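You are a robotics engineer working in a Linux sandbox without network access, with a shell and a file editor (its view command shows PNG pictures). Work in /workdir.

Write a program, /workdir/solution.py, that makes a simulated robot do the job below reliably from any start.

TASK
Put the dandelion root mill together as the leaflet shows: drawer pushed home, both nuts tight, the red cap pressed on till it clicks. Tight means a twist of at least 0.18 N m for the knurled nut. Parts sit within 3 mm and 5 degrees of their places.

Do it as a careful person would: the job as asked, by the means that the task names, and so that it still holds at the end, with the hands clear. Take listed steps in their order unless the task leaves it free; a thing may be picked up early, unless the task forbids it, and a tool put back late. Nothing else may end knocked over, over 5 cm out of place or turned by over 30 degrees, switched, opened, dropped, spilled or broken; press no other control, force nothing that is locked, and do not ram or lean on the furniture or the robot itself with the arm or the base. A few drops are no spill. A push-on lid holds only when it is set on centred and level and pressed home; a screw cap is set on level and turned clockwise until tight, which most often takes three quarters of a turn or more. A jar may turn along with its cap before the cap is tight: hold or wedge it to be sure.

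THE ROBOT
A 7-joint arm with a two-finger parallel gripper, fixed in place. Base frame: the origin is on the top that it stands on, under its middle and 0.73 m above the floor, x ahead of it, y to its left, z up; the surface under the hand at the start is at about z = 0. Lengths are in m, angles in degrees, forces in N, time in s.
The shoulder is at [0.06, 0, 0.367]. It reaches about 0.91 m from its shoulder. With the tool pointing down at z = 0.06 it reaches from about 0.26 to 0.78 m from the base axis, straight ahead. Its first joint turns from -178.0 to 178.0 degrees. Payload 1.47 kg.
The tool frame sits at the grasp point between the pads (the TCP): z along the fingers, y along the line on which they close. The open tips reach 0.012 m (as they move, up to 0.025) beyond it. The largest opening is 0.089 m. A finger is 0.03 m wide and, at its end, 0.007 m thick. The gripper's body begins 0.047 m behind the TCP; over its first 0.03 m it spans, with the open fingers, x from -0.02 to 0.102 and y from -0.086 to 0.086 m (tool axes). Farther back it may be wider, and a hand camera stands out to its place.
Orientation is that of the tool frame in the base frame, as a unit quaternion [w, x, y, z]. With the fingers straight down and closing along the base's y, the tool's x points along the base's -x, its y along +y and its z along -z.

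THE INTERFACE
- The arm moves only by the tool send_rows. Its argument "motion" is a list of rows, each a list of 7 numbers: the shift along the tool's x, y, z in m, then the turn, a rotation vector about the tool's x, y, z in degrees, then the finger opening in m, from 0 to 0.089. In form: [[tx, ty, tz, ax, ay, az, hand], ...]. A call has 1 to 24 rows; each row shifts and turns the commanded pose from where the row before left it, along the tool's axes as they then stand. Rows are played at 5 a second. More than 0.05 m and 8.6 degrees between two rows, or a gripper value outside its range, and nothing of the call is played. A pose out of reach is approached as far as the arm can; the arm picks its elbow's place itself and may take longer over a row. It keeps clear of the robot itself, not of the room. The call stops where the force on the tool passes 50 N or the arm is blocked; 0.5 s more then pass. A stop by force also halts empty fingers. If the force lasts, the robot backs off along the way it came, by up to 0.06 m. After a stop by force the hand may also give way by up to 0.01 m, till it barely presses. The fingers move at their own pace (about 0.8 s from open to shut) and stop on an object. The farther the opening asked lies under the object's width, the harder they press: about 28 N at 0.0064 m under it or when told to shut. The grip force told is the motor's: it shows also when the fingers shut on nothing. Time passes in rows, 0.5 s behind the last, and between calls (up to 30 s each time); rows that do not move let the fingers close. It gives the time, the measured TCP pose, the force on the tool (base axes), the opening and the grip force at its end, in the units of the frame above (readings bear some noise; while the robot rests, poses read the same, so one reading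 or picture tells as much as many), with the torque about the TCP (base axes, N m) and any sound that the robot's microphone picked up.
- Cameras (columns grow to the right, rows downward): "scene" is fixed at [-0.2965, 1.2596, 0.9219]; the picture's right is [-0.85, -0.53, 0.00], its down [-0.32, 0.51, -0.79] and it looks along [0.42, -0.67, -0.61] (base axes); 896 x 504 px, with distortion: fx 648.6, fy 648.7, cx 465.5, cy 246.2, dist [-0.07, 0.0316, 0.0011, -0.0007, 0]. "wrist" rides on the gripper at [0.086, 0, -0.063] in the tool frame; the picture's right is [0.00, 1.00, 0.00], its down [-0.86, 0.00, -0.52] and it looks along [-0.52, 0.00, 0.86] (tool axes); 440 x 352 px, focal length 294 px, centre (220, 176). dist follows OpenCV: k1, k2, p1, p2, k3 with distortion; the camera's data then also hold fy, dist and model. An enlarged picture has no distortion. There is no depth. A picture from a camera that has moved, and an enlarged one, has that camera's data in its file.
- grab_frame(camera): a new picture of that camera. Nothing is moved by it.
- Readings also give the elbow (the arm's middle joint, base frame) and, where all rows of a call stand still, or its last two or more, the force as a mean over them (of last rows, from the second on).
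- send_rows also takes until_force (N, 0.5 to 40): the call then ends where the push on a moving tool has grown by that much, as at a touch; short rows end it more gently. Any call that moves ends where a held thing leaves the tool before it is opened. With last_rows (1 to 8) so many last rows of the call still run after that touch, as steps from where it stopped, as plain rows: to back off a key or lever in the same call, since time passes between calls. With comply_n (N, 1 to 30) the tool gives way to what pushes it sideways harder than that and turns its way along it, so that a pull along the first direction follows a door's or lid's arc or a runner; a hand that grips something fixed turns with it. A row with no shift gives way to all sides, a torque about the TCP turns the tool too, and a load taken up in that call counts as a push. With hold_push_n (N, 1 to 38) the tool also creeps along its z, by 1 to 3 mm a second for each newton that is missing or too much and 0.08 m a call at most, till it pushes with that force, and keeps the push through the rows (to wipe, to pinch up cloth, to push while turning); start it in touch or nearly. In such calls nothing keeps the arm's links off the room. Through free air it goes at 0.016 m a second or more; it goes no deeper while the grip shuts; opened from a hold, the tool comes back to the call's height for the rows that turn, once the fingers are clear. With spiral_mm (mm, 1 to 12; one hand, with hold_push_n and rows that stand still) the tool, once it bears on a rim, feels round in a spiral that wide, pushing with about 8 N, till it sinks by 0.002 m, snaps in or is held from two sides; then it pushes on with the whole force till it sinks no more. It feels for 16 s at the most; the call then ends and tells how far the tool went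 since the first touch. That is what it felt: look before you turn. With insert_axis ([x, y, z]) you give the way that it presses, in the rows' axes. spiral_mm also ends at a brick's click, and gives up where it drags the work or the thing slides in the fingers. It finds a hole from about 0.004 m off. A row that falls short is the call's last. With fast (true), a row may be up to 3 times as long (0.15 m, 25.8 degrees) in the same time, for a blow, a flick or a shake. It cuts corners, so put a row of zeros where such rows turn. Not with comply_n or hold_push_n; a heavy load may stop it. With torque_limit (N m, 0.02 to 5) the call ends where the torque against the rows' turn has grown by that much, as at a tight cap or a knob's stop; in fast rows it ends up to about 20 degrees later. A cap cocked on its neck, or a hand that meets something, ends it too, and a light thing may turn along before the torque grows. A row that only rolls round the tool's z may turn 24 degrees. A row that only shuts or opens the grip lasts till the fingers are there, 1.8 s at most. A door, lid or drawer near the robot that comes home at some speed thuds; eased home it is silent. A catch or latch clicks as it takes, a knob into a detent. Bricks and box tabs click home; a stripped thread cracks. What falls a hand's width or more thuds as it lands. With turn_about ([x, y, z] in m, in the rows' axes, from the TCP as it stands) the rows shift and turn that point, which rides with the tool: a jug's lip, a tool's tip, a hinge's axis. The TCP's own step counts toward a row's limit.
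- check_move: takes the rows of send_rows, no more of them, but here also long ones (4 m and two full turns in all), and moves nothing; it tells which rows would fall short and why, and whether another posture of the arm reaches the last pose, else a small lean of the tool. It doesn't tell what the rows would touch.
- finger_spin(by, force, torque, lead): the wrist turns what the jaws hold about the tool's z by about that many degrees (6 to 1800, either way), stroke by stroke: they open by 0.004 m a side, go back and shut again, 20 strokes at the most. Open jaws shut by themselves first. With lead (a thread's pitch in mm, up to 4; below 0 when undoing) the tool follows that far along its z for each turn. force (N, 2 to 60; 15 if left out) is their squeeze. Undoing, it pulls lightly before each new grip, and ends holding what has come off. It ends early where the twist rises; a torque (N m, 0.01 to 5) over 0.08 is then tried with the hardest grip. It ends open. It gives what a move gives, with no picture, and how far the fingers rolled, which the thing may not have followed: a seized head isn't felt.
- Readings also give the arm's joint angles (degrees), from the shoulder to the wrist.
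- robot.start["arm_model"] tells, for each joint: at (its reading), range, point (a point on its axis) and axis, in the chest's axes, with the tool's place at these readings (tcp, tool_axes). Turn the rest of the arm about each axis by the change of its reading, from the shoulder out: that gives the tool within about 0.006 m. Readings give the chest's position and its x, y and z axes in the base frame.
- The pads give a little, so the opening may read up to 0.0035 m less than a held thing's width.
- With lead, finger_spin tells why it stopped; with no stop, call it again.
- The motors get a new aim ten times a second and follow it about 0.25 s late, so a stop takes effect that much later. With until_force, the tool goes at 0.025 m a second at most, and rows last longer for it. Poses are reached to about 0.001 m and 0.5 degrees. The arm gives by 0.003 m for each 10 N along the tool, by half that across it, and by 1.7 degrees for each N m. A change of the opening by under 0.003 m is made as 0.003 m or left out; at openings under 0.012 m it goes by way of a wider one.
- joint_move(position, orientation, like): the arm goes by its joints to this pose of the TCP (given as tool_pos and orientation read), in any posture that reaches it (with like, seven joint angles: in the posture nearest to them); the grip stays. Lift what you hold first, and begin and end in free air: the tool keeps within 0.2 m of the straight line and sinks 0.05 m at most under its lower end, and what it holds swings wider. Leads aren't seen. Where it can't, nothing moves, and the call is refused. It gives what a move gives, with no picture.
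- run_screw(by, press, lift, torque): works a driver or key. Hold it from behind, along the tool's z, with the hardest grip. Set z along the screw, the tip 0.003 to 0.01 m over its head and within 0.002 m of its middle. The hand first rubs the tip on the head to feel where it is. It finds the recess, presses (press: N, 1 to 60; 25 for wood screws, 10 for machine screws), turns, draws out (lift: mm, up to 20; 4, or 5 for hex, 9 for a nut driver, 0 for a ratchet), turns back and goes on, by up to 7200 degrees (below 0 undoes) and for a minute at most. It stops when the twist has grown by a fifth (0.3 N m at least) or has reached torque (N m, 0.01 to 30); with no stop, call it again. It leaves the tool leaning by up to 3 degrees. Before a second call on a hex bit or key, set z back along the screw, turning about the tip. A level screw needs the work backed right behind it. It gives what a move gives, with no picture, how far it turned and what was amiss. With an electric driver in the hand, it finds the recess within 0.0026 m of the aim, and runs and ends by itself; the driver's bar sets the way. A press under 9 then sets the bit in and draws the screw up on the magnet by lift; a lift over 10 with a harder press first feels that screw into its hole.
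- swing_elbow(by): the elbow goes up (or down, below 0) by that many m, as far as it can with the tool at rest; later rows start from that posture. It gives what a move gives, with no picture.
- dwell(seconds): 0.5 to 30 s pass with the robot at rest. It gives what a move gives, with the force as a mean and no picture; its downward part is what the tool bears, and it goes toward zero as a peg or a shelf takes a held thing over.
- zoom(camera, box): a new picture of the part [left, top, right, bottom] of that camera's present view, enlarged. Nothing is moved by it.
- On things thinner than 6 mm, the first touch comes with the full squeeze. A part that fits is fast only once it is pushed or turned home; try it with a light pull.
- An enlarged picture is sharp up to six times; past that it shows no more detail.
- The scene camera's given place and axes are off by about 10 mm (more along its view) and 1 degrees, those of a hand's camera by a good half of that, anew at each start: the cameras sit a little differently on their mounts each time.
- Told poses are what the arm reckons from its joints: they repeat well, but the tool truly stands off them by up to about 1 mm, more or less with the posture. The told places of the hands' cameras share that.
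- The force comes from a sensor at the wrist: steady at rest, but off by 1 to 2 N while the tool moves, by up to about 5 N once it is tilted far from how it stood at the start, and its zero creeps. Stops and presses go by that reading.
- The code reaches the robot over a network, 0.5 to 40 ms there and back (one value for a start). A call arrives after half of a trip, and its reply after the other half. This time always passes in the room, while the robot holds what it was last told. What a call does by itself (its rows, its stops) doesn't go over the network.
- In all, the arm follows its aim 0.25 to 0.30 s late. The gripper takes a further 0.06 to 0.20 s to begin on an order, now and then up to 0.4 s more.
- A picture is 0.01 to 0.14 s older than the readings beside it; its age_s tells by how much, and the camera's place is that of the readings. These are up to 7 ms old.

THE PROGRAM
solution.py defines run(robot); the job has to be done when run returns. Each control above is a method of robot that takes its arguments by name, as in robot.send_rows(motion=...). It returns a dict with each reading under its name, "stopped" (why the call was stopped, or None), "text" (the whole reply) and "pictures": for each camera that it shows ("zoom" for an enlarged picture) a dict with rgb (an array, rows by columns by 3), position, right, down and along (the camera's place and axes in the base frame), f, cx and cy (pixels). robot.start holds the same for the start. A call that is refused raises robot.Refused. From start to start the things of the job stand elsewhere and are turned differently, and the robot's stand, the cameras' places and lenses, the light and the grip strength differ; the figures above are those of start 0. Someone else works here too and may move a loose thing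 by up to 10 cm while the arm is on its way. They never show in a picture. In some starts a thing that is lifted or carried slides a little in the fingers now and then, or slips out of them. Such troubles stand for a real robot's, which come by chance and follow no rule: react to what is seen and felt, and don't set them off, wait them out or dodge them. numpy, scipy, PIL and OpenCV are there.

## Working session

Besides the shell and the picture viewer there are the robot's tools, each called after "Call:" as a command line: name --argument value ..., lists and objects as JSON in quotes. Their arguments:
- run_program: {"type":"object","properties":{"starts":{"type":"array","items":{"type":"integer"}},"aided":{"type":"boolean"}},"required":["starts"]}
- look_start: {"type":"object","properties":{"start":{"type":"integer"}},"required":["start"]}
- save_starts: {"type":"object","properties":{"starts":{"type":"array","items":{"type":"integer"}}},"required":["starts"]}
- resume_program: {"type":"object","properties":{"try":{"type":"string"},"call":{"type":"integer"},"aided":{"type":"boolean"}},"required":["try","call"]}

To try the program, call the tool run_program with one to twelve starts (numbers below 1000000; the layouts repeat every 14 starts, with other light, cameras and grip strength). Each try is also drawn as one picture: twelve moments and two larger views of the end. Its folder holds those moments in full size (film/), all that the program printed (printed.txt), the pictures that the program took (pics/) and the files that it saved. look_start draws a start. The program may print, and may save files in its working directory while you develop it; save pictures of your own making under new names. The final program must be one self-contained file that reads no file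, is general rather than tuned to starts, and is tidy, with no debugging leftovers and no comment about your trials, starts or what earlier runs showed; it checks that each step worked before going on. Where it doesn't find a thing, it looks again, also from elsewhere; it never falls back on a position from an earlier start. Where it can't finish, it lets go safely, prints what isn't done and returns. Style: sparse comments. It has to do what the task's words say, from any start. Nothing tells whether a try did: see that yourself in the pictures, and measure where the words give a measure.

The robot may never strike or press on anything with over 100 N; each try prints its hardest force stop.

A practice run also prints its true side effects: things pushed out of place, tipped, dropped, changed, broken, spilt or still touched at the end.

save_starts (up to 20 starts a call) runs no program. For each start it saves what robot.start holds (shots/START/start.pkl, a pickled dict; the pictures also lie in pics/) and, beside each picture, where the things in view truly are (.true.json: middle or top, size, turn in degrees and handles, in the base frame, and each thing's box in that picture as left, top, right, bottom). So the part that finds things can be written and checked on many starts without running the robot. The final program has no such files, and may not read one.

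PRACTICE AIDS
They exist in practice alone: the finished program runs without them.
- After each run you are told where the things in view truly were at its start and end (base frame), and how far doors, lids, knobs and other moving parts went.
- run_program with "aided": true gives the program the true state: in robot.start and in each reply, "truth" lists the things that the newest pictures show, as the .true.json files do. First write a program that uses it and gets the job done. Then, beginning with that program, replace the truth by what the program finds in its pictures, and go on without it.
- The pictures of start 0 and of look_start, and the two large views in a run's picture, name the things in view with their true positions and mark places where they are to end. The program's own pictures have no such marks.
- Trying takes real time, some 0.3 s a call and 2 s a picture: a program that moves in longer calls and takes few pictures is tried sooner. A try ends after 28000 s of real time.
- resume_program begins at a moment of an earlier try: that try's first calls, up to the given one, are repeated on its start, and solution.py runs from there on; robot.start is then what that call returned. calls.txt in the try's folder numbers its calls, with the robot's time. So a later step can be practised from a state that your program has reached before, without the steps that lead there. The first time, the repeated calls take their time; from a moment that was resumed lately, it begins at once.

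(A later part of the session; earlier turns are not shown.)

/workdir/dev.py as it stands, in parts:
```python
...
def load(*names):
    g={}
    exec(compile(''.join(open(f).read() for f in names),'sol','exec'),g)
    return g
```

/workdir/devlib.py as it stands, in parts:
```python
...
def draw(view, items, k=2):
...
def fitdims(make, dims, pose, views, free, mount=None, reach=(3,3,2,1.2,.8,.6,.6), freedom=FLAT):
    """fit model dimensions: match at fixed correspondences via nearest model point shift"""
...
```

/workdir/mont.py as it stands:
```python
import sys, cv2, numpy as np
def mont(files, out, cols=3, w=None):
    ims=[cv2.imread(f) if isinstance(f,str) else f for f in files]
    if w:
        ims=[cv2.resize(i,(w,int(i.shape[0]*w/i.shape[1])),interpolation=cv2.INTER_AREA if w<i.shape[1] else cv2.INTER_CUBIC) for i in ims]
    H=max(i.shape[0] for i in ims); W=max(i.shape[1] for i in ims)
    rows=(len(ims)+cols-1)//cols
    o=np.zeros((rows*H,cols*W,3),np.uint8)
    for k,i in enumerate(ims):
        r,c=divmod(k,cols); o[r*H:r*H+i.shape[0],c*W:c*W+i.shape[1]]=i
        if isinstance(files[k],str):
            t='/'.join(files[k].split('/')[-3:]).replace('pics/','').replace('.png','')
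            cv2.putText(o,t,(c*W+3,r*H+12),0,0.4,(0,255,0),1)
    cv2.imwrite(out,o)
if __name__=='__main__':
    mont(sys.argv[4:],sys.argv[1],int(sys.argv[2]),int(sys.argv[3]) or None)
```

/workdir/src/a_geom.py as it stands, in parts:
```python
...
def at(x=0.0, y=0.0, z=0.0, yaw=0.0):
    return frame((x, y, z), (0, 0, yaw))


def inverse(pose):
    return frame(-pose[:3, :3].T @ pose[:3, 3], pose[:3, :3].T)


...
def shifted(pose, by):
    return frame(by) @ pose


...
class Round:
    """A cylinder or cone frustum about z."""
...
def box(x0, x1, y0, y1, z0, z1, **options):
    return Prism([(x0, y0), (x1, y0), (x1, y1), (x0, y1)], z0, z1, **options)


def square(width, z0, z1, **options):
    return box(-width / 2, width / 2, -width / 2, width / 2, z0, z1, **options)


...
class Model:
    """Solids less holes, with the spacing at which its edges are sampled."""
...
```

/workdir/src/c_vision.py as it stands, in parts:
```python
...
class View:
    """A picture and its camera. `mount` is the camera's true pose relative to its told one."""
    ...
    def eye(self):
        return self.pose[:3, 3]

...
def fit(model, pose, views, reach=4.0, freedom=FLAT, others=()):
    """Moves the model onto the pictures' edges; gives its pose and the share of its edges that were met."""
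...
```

Call:
run_program --starts '[0]' --aided true

```text
start 0: the program ran to its end; ended at 91 s after 91 calls; force stops 0; side effects: none; picture: runs/005_start0/film.png
truly, at the start (base frame, m): grounds drawer middle [0.231, 0.592, 0.024], turned 56.0 degrees; ring burr middle [0.293, 0.183, 0.011], turned 175.0 degrees; burr spindle middle [0.494, 0.381, 0.073], turned -105.0 degrees; mill hopper middle [0.486, 0.571, 0.023], turned -77.0 degrees; bearing bridge middle [0.397, 0.141, 0.01], turned -107.0 degrees; spacer collar middle [0.268, 0.701, 0.008], turned -103.0 degrees; mill crank middle [0.192, 0.334, 0.017], turned 146.0 degrees; knurled nut middle [0.203, 0.099, 0.008], turned -96.0 degrees; knurled nut middle [0.289, 0.113, 0.008], turned 96.0 degrees; spindle cap middle [0.357, 0.721, 0.009], turned 24.0 degrees
truly, at the end (base frame, m): grounds drawer middle [0.231, 0.592, 0.024], turned 56.0 degrees; ring burr middle [0.293, 0.183, 0.011], turned 175.0 degrees; burr spindle middle [0.494, 0.381, 0.073], turned -105.0 degrees; mill hopper middle [0.486, 0.571, 0.023], turned -77.0 degrees; bearing bridge middle [0.397, 0.141, 0.01], turned -107.0 degrees; spacer collar middle [0.268, 0.701, 0.008], turned -103.0 degrees; mill crank middle [0.192, 0.334, 0.017], turned 146.0 degrees; knurled nut middle [0.203, 0.099, 0.008], turned -96.0 degrees; knurled nut middle [0.289, 0.113, 0.008], turned 96.0 degrees; spindle cap middle [0.357, 0.721, 0.009], turned 24.0 degrees; spindle holder middle [0.494, 0.381, 0.01], turned -105.0 degrees; flower sign middle [0.415, 0.875, 0.038], turned -90.0 degrees; lettuce sign middle [0.359, 0.875, 0.038], turned -90.0 degrees; leaf sign middle [0.415, 0.935, 0.038], turned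 -90.0 degrees; sign holder middle [0.387, 0.905, 0.01], turned -90.0 degrees; root sign middle [0.359, 0.935, 0.038], turned -90.0 degrees
5] [ 48.3  70.2  16.5  19.8 -19.1  95.1 -39.9] [ 0.1 -0.1 -0.2] None 88.7
rest [214.2  445.1  130.88] [-30.57  -3.54  -6.25] [ 48.3  70.1  16.5  20.  -19.1  95.1 -39.9] [ 0.  -0.2 -0.2] None 88.7
ik None
moved [329.88 220.84 133.08] [-30.34   7.23  32.77] [ 48.2  69.5  16.5  20.8 -19.   94.9 -39.7] [ 0.2  0.  -0.1] None 88.7
rest [330.08 220.84 133.18] [-30.34   7.23  32.77] [ 47.9  68.5  16.6  22.7 -19.   94.1 -39.4] [ 0.2 -0.2 -0.1] None 88.7
ik None
moved [332.96 173.65 135.58] [-14.99  37.16 139.74] [ 48.4  69.   16.2  21.3 -18.7  94.7 -40.1] [-0.1 -0.1  0.2] None 88.7
rest [333.36 173.25 135.68] [-15.1   37.22 139.62] [ 48.3  69.   16.2  21.3 -18.7  94.7 -40. ] [0. 0. 0.] None 88.7
ik [ 83.77  49.68   0.    68.48 -22.49  75.61 127.1 ]
moved [293.77 -75.62  73.07] [-18.75  33.03 125.27] [ 48.4  68.6  16.1  21.7 -18.6  94.8 -39.9] [ 0.  -0.1  0.1] None 88.7
rest [293.77 -75.62  73.07] [-18.75  33.03 125.27] [ 48.4  68.6  16.1  21.7 -18.6  94.8 -39.9] [ 0.  -0.2  0.1] None 88.7
ik [ 70.74  32.88   0.    98.8   19.35  42.18 -72.96]
moved [273.73 -63.86  73.15] [-19.48  -7.81 -34.47] [ 48.4  67.9  15.7  22.7 -18.   94.7 -40.8] [ 0.1 -0.1 -0.1] None 88.7
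rest [273.63 -63.76  72.95] [-19.48  -7.81 -34.47] [ 48.4  67.9  15.7  22.7 -18.   94.7 -40.8] [ 0.1 -0.1  0. ] None 88.7
ik [ 46.22  59.88   0.    56.48  22.38  63.22 -93.89]
moved [  4.6  -27.63 105.95] [-24.17  -9.76 -34.25] [ 48.5  67.6  15.5  22.7 -17.9  95.  -40.8] [ 0.2 -0.3 -0.1] None 88.7
rest [  4.7  -27.73 105.65] [-24.17  -9.76 -34.25] [ 48.5  67.6  15.6  22.7 -17.9  95.  -40.8] [ 0.2 -0.2 -0.1] None 88.7
ik [ 23.95  -2.95   0.   103.91  -0.    79.05 -96.04]
moved [  17.07  341.63 -167.52] [ -5.52  -1.48 -24.87] [ 48.5  67.5  15.5  22.7 -17.8  95.1 -40.8] [ 0.1 -0.2 -0.2] None 88.7
rest [  17.07  341.63 -167.62] [ -5.52  -1.48 -24.87] [ 48.5  67.5  15.5  22.7 -17.8  95.1 -40.8] [ 0.2 -0.1 -0.2] None 88.7
ik [ 45.7   -9.04   0.   122.1  -21.19  70.32 -76.49]
moved [  95.1   283.31 -105.29] [ 13.15   5.89 -34.94] [ 48.5  66.7  14.5  24.3 -16.8  94.3 -40.7] [ 0.  -0.1  0. ] None 88.7
rest [  95.2   283.51 -105.09] [ 13.34   5.82 -34.75] [ 48.5  66.7  14.5  24.3 -16.8  94.3 -40.7] [0. 0. 0.] None 88.7
ik [  43.66   32.25    0.     93.08   21.06   71.35 -136.08]
moved [135.51 149.49  32.93] [-10.51 -16.09 -63.67] [ 45.6  70.9  18.2  22.8 -13.1  81.  -54.1] [0.  0.3 0.1] None 88.7
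rest [135.61 149.19  32.93] [-10.62 -15.96 -63.64] [ 45.6  70.8  18.2  22.8 -13.1  81.1 -54.1] [ 0.1  0.  -0.1] None 88.7
```

```bash
cd /workdir; cut -c1-170 runs/005_start0/printed.txt | head -42
```

```text
ik [ 74.37  18.46   0.   115.41  -0.    46.13  14.38]
moved [0.4 0.4 0.8] [-0.31  0.08  0.  ] [ 56.   19.7  19.6 114.8  -8.9  47.2  20.5] [-0.1 -0.1  0.2] None 88.7
rest [0.4 0.  0.9] [-0.26 -0.02  0.1 ] [ 55.9  19.5  19.6 115.   -8.8  47.1  20.5] [ 0.  -0.1  0.1] None 88.7
rest2 [0.4 0.  0.9] [-0.26 -0.02  0.1 ] [ 55.9  19.6  19.6 115.   -8.8  47.1  20.5] [ 0.  -0.1  0.1] None 88.7
rest3 [0.4 0.  0.9] [-0.26 -0.02  0.1 ] [ 55.9  19.6  19.6 115.   -8.8  47.1  20.5] [-0.1  0.   0.1] None 88.7
ik [ 74.36  18.45   0.   115.42  -0.    46.13 -75.63]
moved [0.6 0.3 0.7] [-0.14 -0.08 -0.13] [ 48.   20.8  28.1 114.9 -13.3  47.5 -66.2] [-0.2  0.2  0.2] None 88.7
rest [0.5 0.  0.6] [-0.03 -0.11 -0.13] [ 48.   20.8  28.2 115.  -13.3  47.4 -66.1] [ 0.1 -0.1 -0.2] None 88.7
rest2 [0.5 0.  0.6] [-0.03 -0.11 -0.13] [ 48.   20.8  28.2 115.  -13.3  47.4 -66.1] [ 0.1  0.  -0.2] None 88.7
rest3 [0.5 0.  0.6] [-0.03 -0.11 -0.13] [ 48.   20.8  28.2 115.  -13.3  47.4 -66.1] [ 0.  -0.1 -0.2] None 88.7
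ik [ 74.36  18.47   0.   115.4   -0.    46.13 104.37]
moved [0.2 0.5 1.4] [-0.17 -0.19 -0.13] [ 63.6  18.9  11.5 114.9  -5.4  46.8 108.3] [-0.2  0.1  0. ] None 88.7
rest [-0.1  0.   1.1] [-0.28 -0.16 -0.02] [ 63.6  18.9  11.5 115.   -5.3  46.8 108.2] [ 0.2  0.  -0.1] None 88.7
rest2 [-0.1  0.   1.1] [-0.28 -0.16 -0.02] [ 63.6  18.9  11.5 115.   -5.3  46.8 108.2] [ 0.2 -0.1 -0.1] None 88.7
rest3 [-0.1  0.   1.1] [-0.28 -0.16 -0.02] [ 63.6  18.9  11.5 115.   -5.3  46.8 108.2] [ 0.1 -0.1  0. ] None 88.7
g [-0.1  0.   1.1] [-0.28 -0.16 -0.02] [ 63.6  18.9  11.5 115.   -5.3  46.8 108.2] [ 0.2 -0.1 -0.2] None 88.7
g [0.  0.  1.1] [-0.28 -0.16 -0.02] [ 63.6  18.9  11.5 115.   -5.4  46.8 108.2] [ 0.2 -0.2 -0.1] None 60.0
g [0.  0.  1.1] [-0.28 -0.16 -0.02] [ 63.6  18.9  11.5 115.   -5.4  46.8 108.2] [ 0.1  0.  -0.1] None 40.099999999999994
g [0.  0.  1.1] [-0.28 -0.16 -0.02] [ 63.6  18.9  11.5 115.   -5.4  46.8 108.2] [ 0.1 -0.1 -0.1] None 24.9
g [0. 0. 1.] [-0.28 -0.16 -0.02] [ 63.6  18.9  11.5 115.   -5.4  46.8 108.2] [ 0.2 -0.1 -0.2] None 10.1
g [0. 0. 1.] [-0.28 -0.16 -0.02] [ 63.6  18.9  11.5 115.   -5.4  46.8 108.2] [ 0.2 -0.1 -0.2] None 0.0
ik [ 49.76  31.3    0.    89.42 -20.37  67.63 118.97]
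moved [ 0.8  -0.54  0.85] [ 0.24 -0.24 -0.05] [ 55.2  31.3  -7.   89.8 -16.6  66.5 116.8] [ 0.1 -0.1 -0.1] None 88.7
rest [ 0.5  -0.34  0.95] [ 0.24 -0.24 -0.05] [ 55.2  31.2  -7.   89.8 -16.6  66.5 116.8] [ 0.1 -0.1 -0.1] None 88.7
ik [  32.99   24.5     0.    101.31   24.44   55.64 -101.2 ]
moved [0.1  0.34 0.95] [-0.15 -0.12  0.2 ] [  7.3  27.4  30.1 101.9   8.   52.7 -90.7] [0.  0.1 0.1] None 88.7
rest [-0.1   0.34  0.75] [-0.22 -0.21  0.09] [  7.3  27.3  30.1 102.    8.1  52.6 -90.6] [-0.1 -0.2 -0.1] None 88.7
ik [  38.91   29.72    0.     90.39    8.17   66.69 -134.75]
moved [0.27 0.74 1.67] [ 0.18 -0.12  0.31] [  12.2   34.1   34.2   90.1  -11.4   67.2 -122.7] [-0.1  0.  -0.1] None 88.7
rest [0.37 0.24 1.37] [ 0.17 -0.12  0.2 ] [  12.2   34.1   34.2   90.2  -11.3   67.1 -122.6] [0. 0. 0.] None 88.7
ik [ 58.12  42.55   0.    76.39 -27.64  78.33 -52.01]
moved [0.12 0.22 1.42] [ 0.11 -0.02 -0.13] [ 47.3  43.8  16.3  75.4 -37.8  82.4 -47. ] [ 0.1 -0.1 -0.3] None 88.7
rest [-0.08  0.02  1.62] [ 0.11 -0.02 -0.13] [ 47.2  43.7  16.4  75.5 -37.7  82.3 -47. ] [ 0.2  0.  -0.1] None 88.7
ik None
moved [  69.   -317.13   25.4 ] [-13.22  23.02 123.7 ] [ 39.   40.   15.9  91.5 -25.6  69.1   0.8] [ 0.3 -0.1  0. ] None 88.7
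rest [  68.8  -317.23   25.2 ] [-13.22  23.02 123.7 ] [ 39.   40.   15.9  91.6 -25.6  69.1   0.8] [ 0.1 -0.2 -0.1] None 88.7
ik None
moved [  84.02 -380.18   38.47] [-13.16  22.79 123.32] [ 24.9  22.7  20.7 119.7 -17.1  39.3 -28.1] [ 0.1 -0.1  0.1] None 88.7
rest [  83.82 -379.88   38.97] [-13.29  22.83 123.29] [ 25.   22.7  20.7 119.7 -17.2  39.3 -28. ] [ 0.  -0.1  0. ] None 88.7
ik None
moved [202.9 415.6 122.7] [-4.62  4.49 93.48] [ 47.9  69.9  17.   21.4 -19.5  94.  -39.7] [-0.1 -0.1 -0.3] None 88.7
rest [202.8 415.8 122.8] [-4.62  4.49 93.48] [ 47.9  69.9  16.9  21.4 -19.5  94.  -39.6] [ 0.1 -0.1  0. ] None 88.7
```

```bash
cd /workdir; cat > tmp/v.py <<'EOF'
from devlib import *
L=pickle.load(open('runs/005_start0/log.pkl','rb'))
print([(i,l['name']) for i,l in enumerate(L)])
B=lambda i:L[i]['pic']['rgb'][:,:,::-1].copy()
c=lambda im:im[:,200:700]
mont([c(B(i)) for i in (0,1,2,4,8,14)],'tmp/m.png',3)
mont([B(i) for i in (3,7,9,13,15,16,17,18,19,20,21,22)],'tmp/m2.png',4)
EOF
./py tmp/v.py
```

```text
[(0, 'hand'), (1, 'hand'), (2, 'hand'), (3, 'fing'), (4, 'hand'), (5, 'fing'), (6, 'hand'), (7, 'fing'), (8, 'hand'), (9, 'fing'), (10, 'hand'), (11, 'fing'), (12, 'hand'), (13, 'fing'), (14, 'hand'), (15, 'spindle'), (16, 'spindle'), (17, 'spindle'), (18, 'spindle'), (19, 'spindle'), (20, 'spindle'), (21, 'spindle'), (22, 'spindle'), (23, 'cap'), (24, 'cap'), (25, 'nut'), (26, 'nut'), (27, 'crank'), (28, 'crank'), (29, 'drawer'), (30, 'drawer'), (31, 'hopper'), (32, 'leaflet'), (33, 'leaflet'), (34, 'mill')]
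```

View /workdir/tmp/m.png

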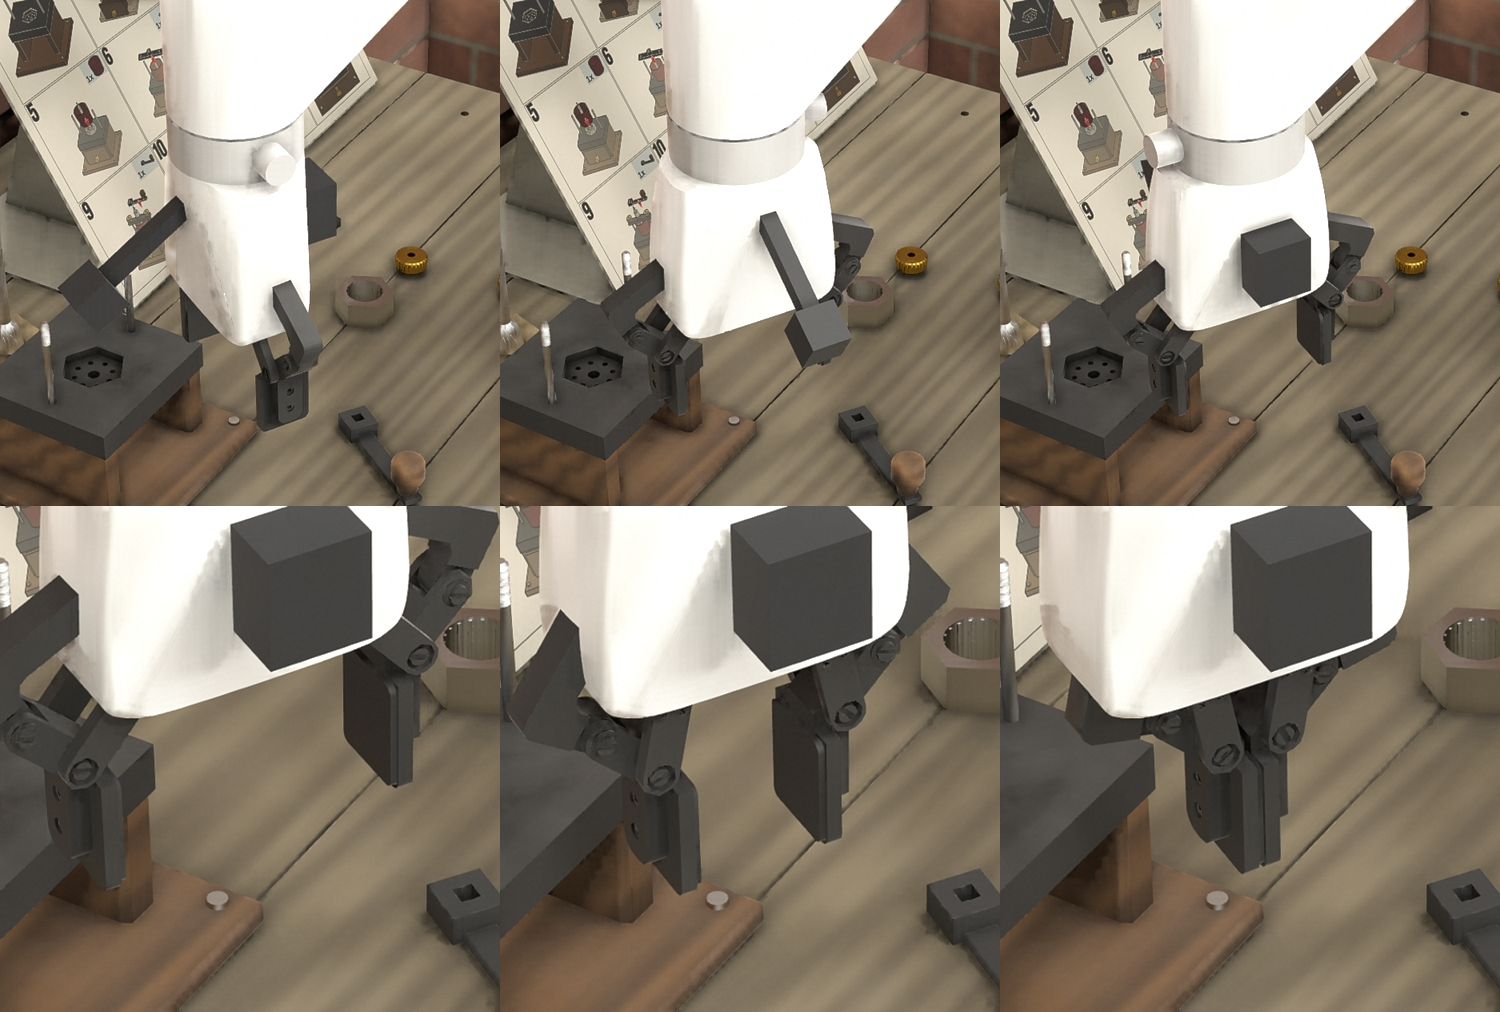

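View /workdir/tmp/m2.png

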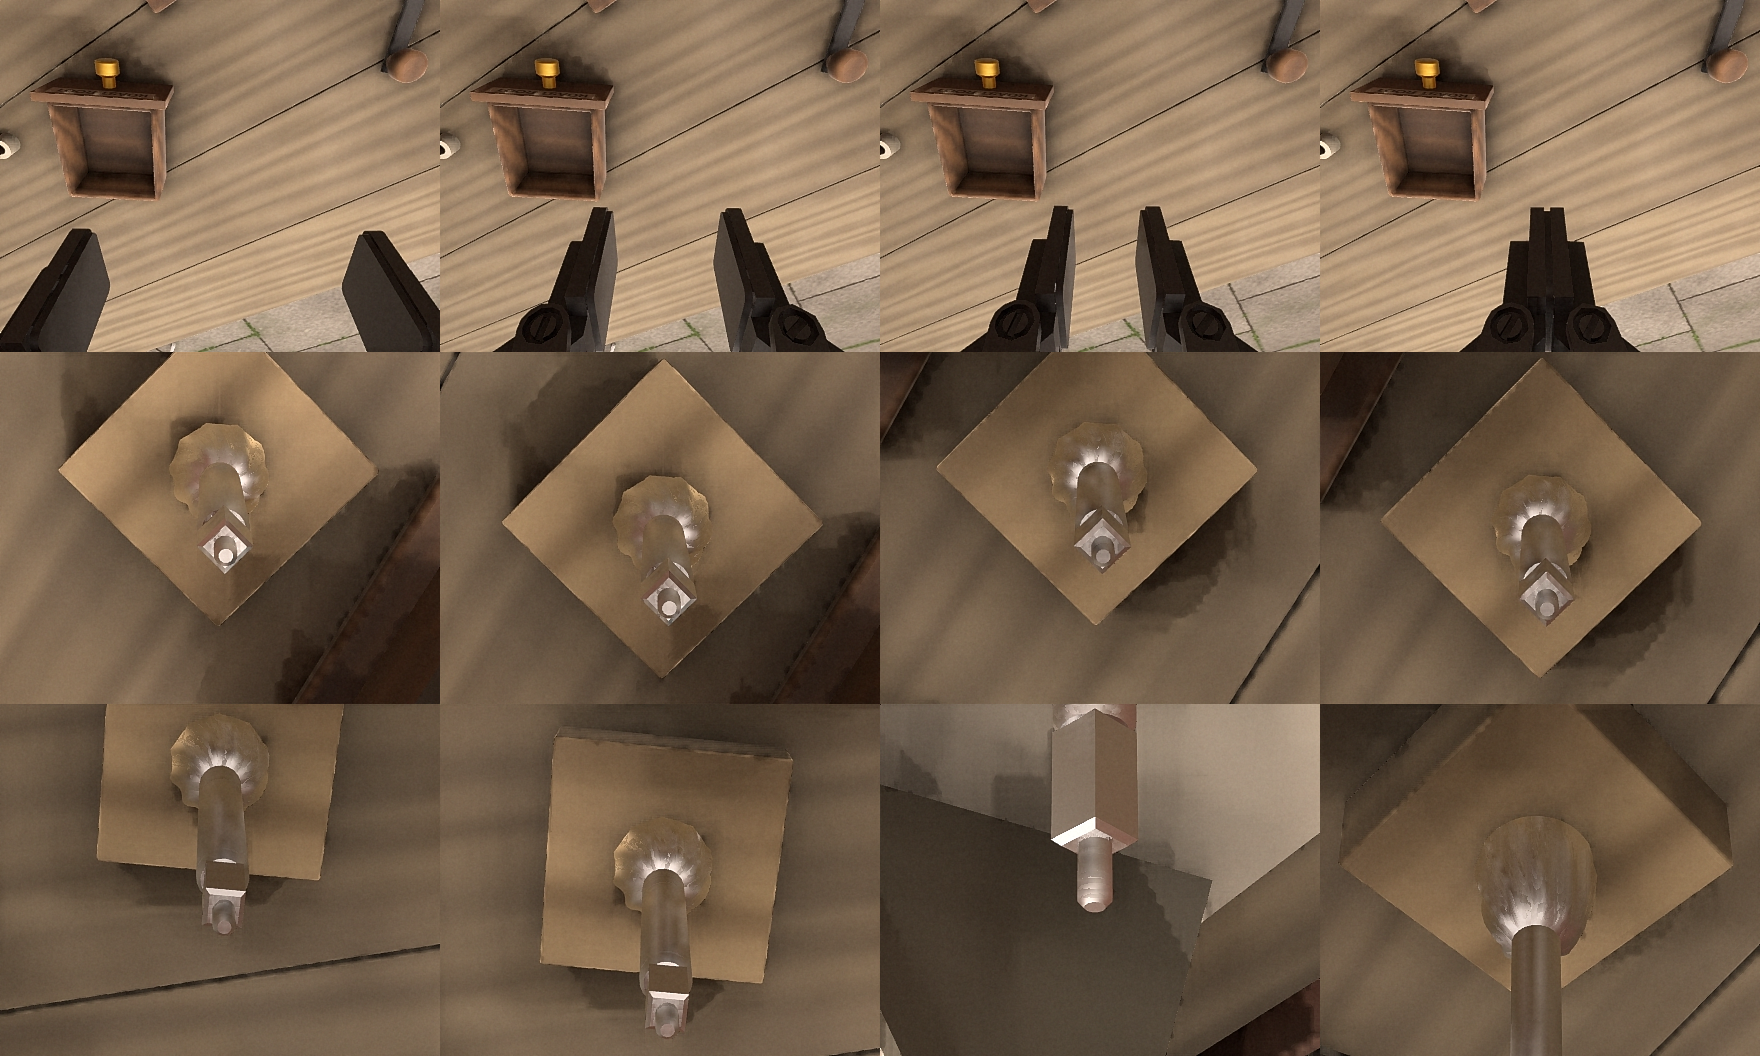

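```bash
cd /workdir; cat > tmp/m3.py <<'EOF'
from devlib import *
L=pickle.load(open('runs/005_start0/log.pkl','rb'))
L0=pickle.load(open('runs/004_start0/log.pkl','rb'))
mount=pickle.load(open('tmp/mount0.pkl','rb'))
V=[View(l['pic'],mount) for l in L]; V0=[View(l['pic'],mount) for l in L0]
ims=[]
def sp(d):
    return Model([square(d['hw'],0,d['hh']),Round(d['br'],d['hh'],d['b1'],top_radius=d['br1'],rims=(0,)),Round(d['br1'],d['b1'],d['b2'],top_radius=d['br2'],rims=()),Round(d['r'],d['b2'],d['z1']),square(d['q'],d['z1'],d['z2']),Round(d['pr'],d['z2'],d['z3'],rims=()),Round(d['pr'],d['z3'],d['z4'],top_radius=d['tr'],rims=(1,))],[],1)
d=dict(hw=50,hh=20,br=12,br1=11,b1=33,b2=44,br2=6,r=5,z1=109,q=7,z2=124,pr=2,z3=132,z4=133,tr=1.3)
vs=V[15:23]
pose,s=fit(sp(d),at(494.5,380,0,-105),vs,2)
d,pose=fitdims(sp,d,pose,vs,[k for k in d if k not in('z3','b1')],reach=(1.5,1.2,1,.8,.6,.6),freedom=(20,20,1e-4,1,1,20))
for i in (19,21,22): ims.append(draw(V[i],[(sp(d),pose)]))
def tip(g): return -30+np.sqrt(55**2-(g/2-8.9)**2)
for i in (3,7,9):
    g=L[i]['gap']
    def fi(d):
        return Model([box(-d['w'],d['w'],*sorted((k*(d['g']/2),k*(d['g']/2+d['t']))),d['z']-d['l'],d['z']) for k in(-1,1)],[],1)
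    d=dict(w=15,g=g,t=7,z=tip(g),l=40)
    print(g,tip(g))
    d,p=fitdims(fi,d,L[i]['pose'],[V[i]],['w','t','z','l'],freedom=(1,1,1e-4,1e-4,1e-4,1e-4),reach=(2,1.5,1,.6))
    print((inverse(L[i]['pose'])@p)[:3,3])
    ims.append(draw(V[i],[(fi(d),p)]))
mont([cv2.resize(i,None,fx=.7,fy=.7,interpolation=cv2.INTER_AREA) for i in ims],'tmp/m.png',3)
EOF
time ./py tmp/m3.py
```

```text
{'hw': 50.13, 'hh': 20.19, 'br': 12.33, 'br1': 11.82, 'b1': 33.0, 'b2': 43.96, 'br2': 5.23, 'r': 4.96, 'z1': 109.63, 'q': 7.1, 'z2': 124.14, 'pr': 1.99, 'z3': 132.0, 'z4': 132.91, 'tr': 1.19} [494.86 379.9    0.  ] [   0.38   -0.25 -102.68]
88.7 12.051129592437825
{'w': 14.58, 'g': 88.7, 't': 7.83, 'z': 11.24, 'l': 40.0} [200.89 498.92 201.11] [173.64 -46.56   0.36]
[ 1.4   0.44 -0.  ]
40.099999999999994 23.857938133575075
{'w': 14.6, 'g': 40.1, 't': 7.47, 'z': 23.62, 'l': 37.78} [200.62 499.11 201.11] [173.64 -46.56   0.36]
[ 0.98  0.47 -0.  ]
24.9 24.885312242894273
{'w': 14.48, 'g': 24.9, 't': 7.26, 'z': 23.9, 'l': 37.48} [201.16 498.81 201.11] [173.64 -46.56   0.36]
[ 1.6   0.45 -0.  ]
real	0m2.787s
user	0m2.514s
sys	0m0.258s
```

View /workdir/tmp/m.png

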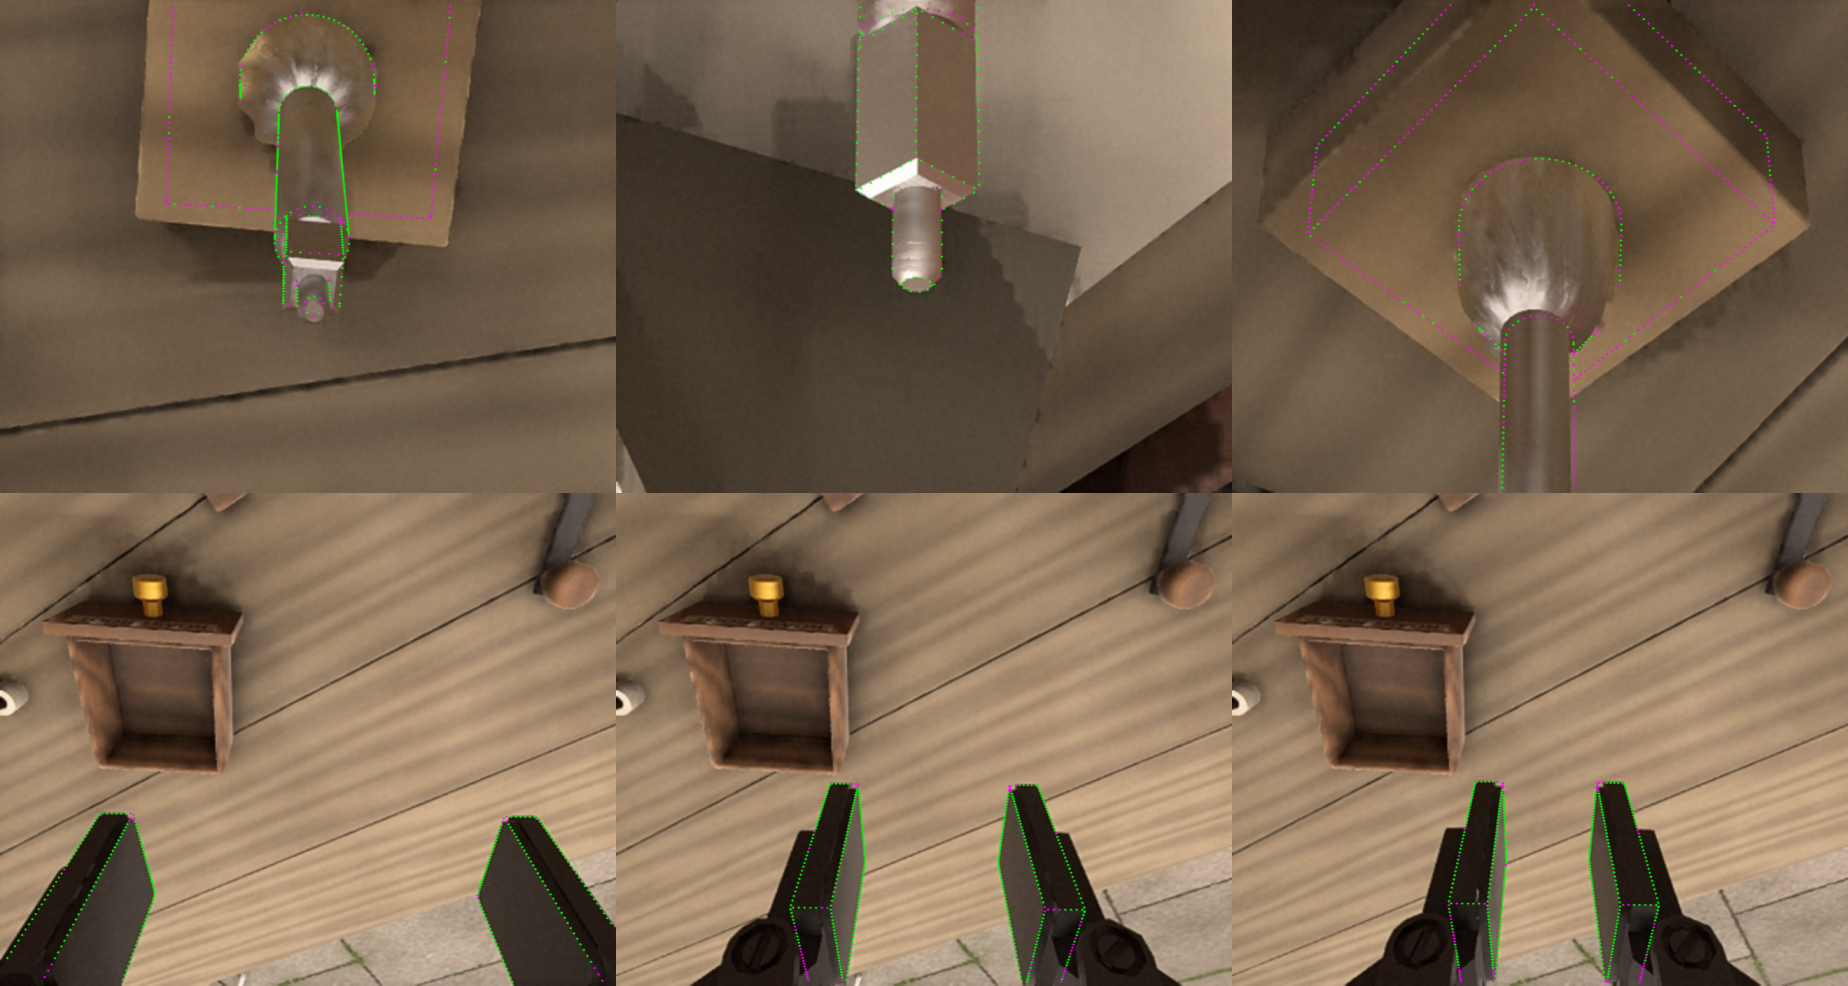

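```bash
cd /workdir
cat > tmp/m4.py <<'EOF'
from devlib import *
seen={}
for i in range(14):
    for c in('scene','wrist'):
        for t in json.load(open(f'shots/{i}/pics/000_{c}.true.json'))['things']:
            if t['name'] not in seen or 'leaflet' in t['name']: seen[t['name']]=1; print(i,{k:v for k,v in t.items() if k!='box'})
S=lambda i:View(pickle.load(open(f'shots/{i}/start.pkl','rb'))['pictures']['scene'])
def stand(d): return Model([box(d['x0'],d['x1'],-d['w'],d['w'],d['z0'],d['z1'])],[],6)
d=dict(x0=-140,x1=140,w=140,z0=70,z1=100)
ims=[]
for i in (2,4,7,9):
    v=S(i); ims.append(draw(v,[(stand(d),np.eye(4))],1))
mont(ims,'tmp/m.png',2)
EOF
./py tmp/m4.py
```

```text
0 {'name': 'grounds drawer', 'centre': [0.231, 0.592, 0.024], 'size': [0.1, 0.118, 0.048], 'yaw': 56.0, 'tilt': 0, 'foot_top_z': [0.0, 0.048]}
0 {'name': 'ring burr', 'centre': [0.293, 0.183, 0.011], 'size': [0.04, 0.046, 0.021], 'yaw': 175.0, 'tilt': 0, 'foot_top_z': [0.0, 0.021]}
0 {'name': 'burr spindle', 'centre': [0.494, 0.381, 0.073], 'size': [0.025, 0.025, 0.121], 'yaw': -105.0, 'tilt': 0, 'foot_top_z': [0.012, 0.133]}
0 {'name': 'mill hopper', 'centre': [0.486, 0.571, 0.023], 'size': [0.06, 0.058, 0.046], 'yaw': -77.0, 'tilt': 0, 'foot_top_z': [0.0, 0.046]}
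0 {'name': 'bearing bridge', 'centre': [0.397, 0.141, 0.01], 'size': [0.12, 0.022, 0.02], 'yaw': -107.0, 'tilt': 0, 'foot_top_z': [0.0, 0.02]}
0 {'name': 'spacer collar', 'centre': [0.268, 0.701, 0.008], 'size': [0.02, 0.02, 0.016], 'yaw': -103.0, 'tilt': 0, 'foot_top_z': [0.0, 0.016]}
0 {'name': 'mill crank', 'centre': [0.192, 0.334, 0.017], 'size': [0.101, 0.024, 0.034], 'yaw': 146.0, 'tilt': 0, 'foot_top_z': [0.0, 0.034]}
0 {'name': 'knurled nut', 'centre': [0.203, 0.099, 0.008], 'size': [0.026, 0.026, 0.015], 'yaw': -96.0, 'tilt': 0, 'foot_top_z': [0.0, 0.015]}
0 {'name': 'spindle cap', 'centre': [0.357, 0.721, 0.009], 'size': [0.018, 0.018, 0.017], 'yaw': 24.0, 'tilt': 0, 'foot_top_z': [0.0, 0.017]}
1 {'name': 'flower sign', 'centre': [0.24, 0.347, 0.038], 'size': [0.046, 0.006, 0.064], 'yaw': -45.0, 'tilt': 0, 'foot_top_z': [0.006, 0.07]}
1 {'name': 'lettuce sign', 'centre': [0.201, 0.307, 0.038], 'size': [0.046, 0.006, 0.064], 'yaw': -45.0, 'tilt': 0, 'foot_top_z': [0.006, 0.07]}
1 {'name': 'spindle holder', 'centre': [0.628, 0.07, 0.01], 'size': [0.06, 0.06, 0.02], 'yaw': -40.0, 'tilt': 0, 'foot_top_z': [0.0, 0.02]}
1 {'name': 'leaf sign', 'centre': [0.198, 0.389, 0.038], 'size': [0.046, 0.006, 0.064], 'yaw': -45.0, 'tilt': 0, 'foot_top_z': [0.006, 0.07]}
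1 {'name': 'sign holder', 'centre': [0.199, 0.348, 0.01], 'size': [0.11, 0.09, 0.02], 'yaw': -45.0, 'tilt': 0, 'foot_top_z': [0.0, 0.02]}
1 {'name': 'root sign', 'centre': [0.158, 0.349, 0.038], 'size': [0.046, 0.006, 0.064], 'yaw': -45.0, 'tilt': 0, 'foot_top_z': [0.006, 0.07]}
2 {'name': 'mill leaflet', 'centre': [0.686, 0.56, 0.133], 'size': [0.42, 0.193, 0.265], 'yaw': 1.0, 'tilt': 0, 'foot_top_z': [0.0, 0.265]}
2 {'name': 'mill leaflet', 'centre': [0.686, 0.56, 0.133], 'size': [0.42, 0.193, 0.265], 'yaw': 1.0, 'tilt': 0, 'foot_top_z': [0.0, 0.265]}
7 {'name': 'mill leaflet', 'centre': [0.61, 0.591, 0.133], 'size': [0.42, 0.193, 0.265], 'yaw': 0.0, 'tilt': 0, 'foot_top_z': [0.0, 0.265]}
7 {'name': 'mill leaflet', 'centre': [0.61, 0.591, 0.133], 'size': [0.42, 0.193, 0.265], 'yaw': 0.0, 'tilt': 0, 'foot_top_z': [0.0, 0.265]}
12 {'name': 'lettuce heart', 'centre': [-0.12, 0.242, 0.014], 'size': [0.084, 0.036, 0.028], 'yaw': 84.0, 'tilt': 0, 'foot_top_z': [0.0, 0.028]}
```

View /workdir/tmp/m.png

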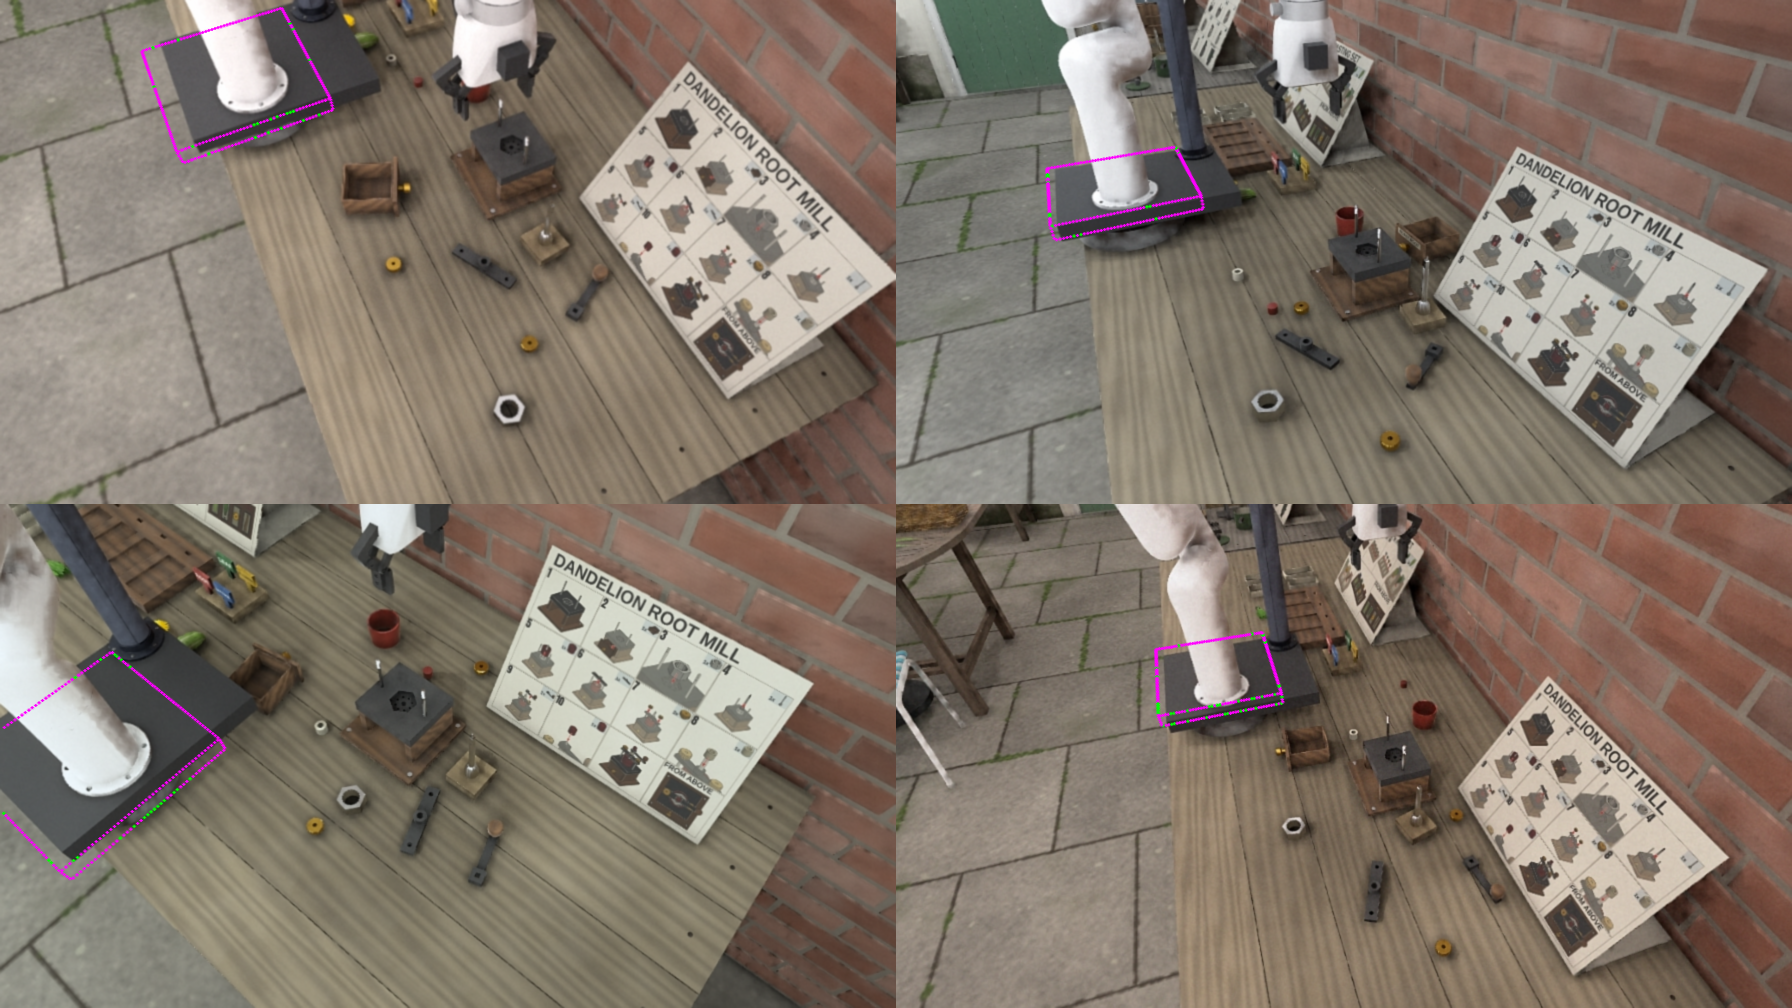

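```bash
cd /workdir; cat > tmp/m4.py <<'EOF'
from devlib import *
S=lambda i:View(pickle.load(open(f'shots/{i}/start.pkl','rb'))['pictures']['scene'])
def bp(v,u,z):
    d=v.pose[:3,:3]@np.r_[(np.array(u)+.5-v.centre)/v.f,1]; return v.eye+d*(z-v.eye[2])/d[2]
for i,o,pts in [(2,(0,0),[('stand FL',377,77,100),('stand FR',197,140,100),('stand BR',164,45,100),('pole',314,10,100),('foot',252,88,100),('lf bl',581,193,0),('lf br',730,398,0),('lf tl',688,62,265),('wall',875,383,0),('mill',512,147,82)]),
 (7,(0,504),[('stand FL',253,697,100),('stand FR',70,848,100),('pole',137,640,100),('foot',105,762,100),('lf bl',487,706,0),('lf br',697,843,0),('lf tl',551,546,265),('lf tr',812,683,265),('wall',812,790,0),('mill',404,703,82)]),
 (4,(896,0),[('stand FL',1240,189,100),('stand FR',1060,224,100),('stand BR',1052,168,100),('pole',1193,153,100),('foot',1125,194,100),('lf bl',1434,297,0),('lf br',1627,466,0),('lf tl',1517,148,265),('lf tr',1767,266,265),('lfoot',1714,412,0),('mill',1368,251,82)]),
 (9,(896,504),[('stand FL',1317,682,100),('stand FR',1168,718,100),('stand BR',1164,648,100),('pole',1277,643,100),('foot',1222,690,100),('lf bl',1458,790,0),('lf br',1577,974,0),('lf tl',1548,678,265),('lf tr',1729,859,265),('lfoot',1668,941,0),('mill',1397,757,82)])]:
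    v=S(i); print(i,[(n,bp(v,(u-o[0],w-o[1]),z).round().tolist()[:2]) for n,u,w,z in pts])
L=pickle.load(open('runs/005_start0/log.pkl','rb'))
def hand(g):
    tip=-30+np.sqrt(55**2-(g/2-8.9)**2)
    s=[box(-20,20,-50,50,-90,-47),box(-37,37,-48,48,-150,-100),Round(40,-240,-150),box(-55,-20,-22,22,-130,-85),box(72,102,-15,15,-85,-50)]
    for k in(-1,1):
        f=lambda a,b:sorted((k*(g/2+a),k*(g/2+b)))
        s+=[box(-15,15,*f(0,7),tip-38,tip),box(-9,9,*f(7,13),tip-38,tip-10),box(-16,16,*f(3,19),tip-54,tip-38),box(-12,12,*f(17,34),tip-69,tip-50)]
    return Model(s,[],3)
ims=[]
for i in (0,1,2,4,8,14):
    v=View(L[i]['pic']); m=hand(L[i]['gap']); 
    ims.append(draw(v,[(m,shifted(L[i]['pose'],(0,0,0)))],1)[:,150:750])
mont(ims,'tmp/m.png',3)
EOF
./py tmp/m4.py
```

```text
2 [('stand FL', [130.0, 237.0]), ('stand FR', [131.0, -102.0]), ('stand BR', [-136.0, -97.0]), ('pole', [-103.0, 197.0]), ('foot', [52.0, 21.0]), ('lf bl', [473.0, 487.0]), ('lf br', [904.0, 483.0]), ('lf tl', [483.0, 626.0]), ('wall', [986.0, 698.0]), ('mill', [378.0, 389.0])]
7 [('stand FL', [121.0, 227.0]), ('stand FR', [121.0, -111.0]), ('pole', [-127.0, 183.0]), ('foot', [39.0, 4.0]), ('lf bl', [386.0, 509.0]), ('lf br', [807.0, 507.0]), ('lf tl', [388.0, 655.0]), ('lf tr', [809.0, 653.0]), ('wall', [910.0, 711.0]), ('mill', [310.0, 380.0])]
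4 [('stand FL', [147.0, 220.0]), ('stand FR', [141.0, -123.0]), ('stand BR', [-135.0, -129.0]), ('pole', [-82.0, 171.0]), ('foot', [67.0, 2.0]), ('lf bl', [526.0, 465.0]), ('lf br', [942.0, 502.0]), ('lf tl', [524.0, 607.0]), ('lf tr', [929.0, 648.0]), ('lfoot', [930.0, 685.0]), ('mill', [448.0, 368.0])]
9 [('stand FL', [125.0, 231.0]), ('stand FR', [155.0, -119.0]), ('stand BR', [-138.0, -118.0]), ('pole', [-73.0, 170.0]), ('foot', [88.0, 8.0]), ('lf bl', [467.0, 461.0]), ('lf br', [888.0, 478.0]), ('lf tl', [459.0, 613.0]), ('lf tr', [884.0, 624.0]), ('lfoot', [887.0, 660.0]), ('mill', [406.0, 336.0])]
```

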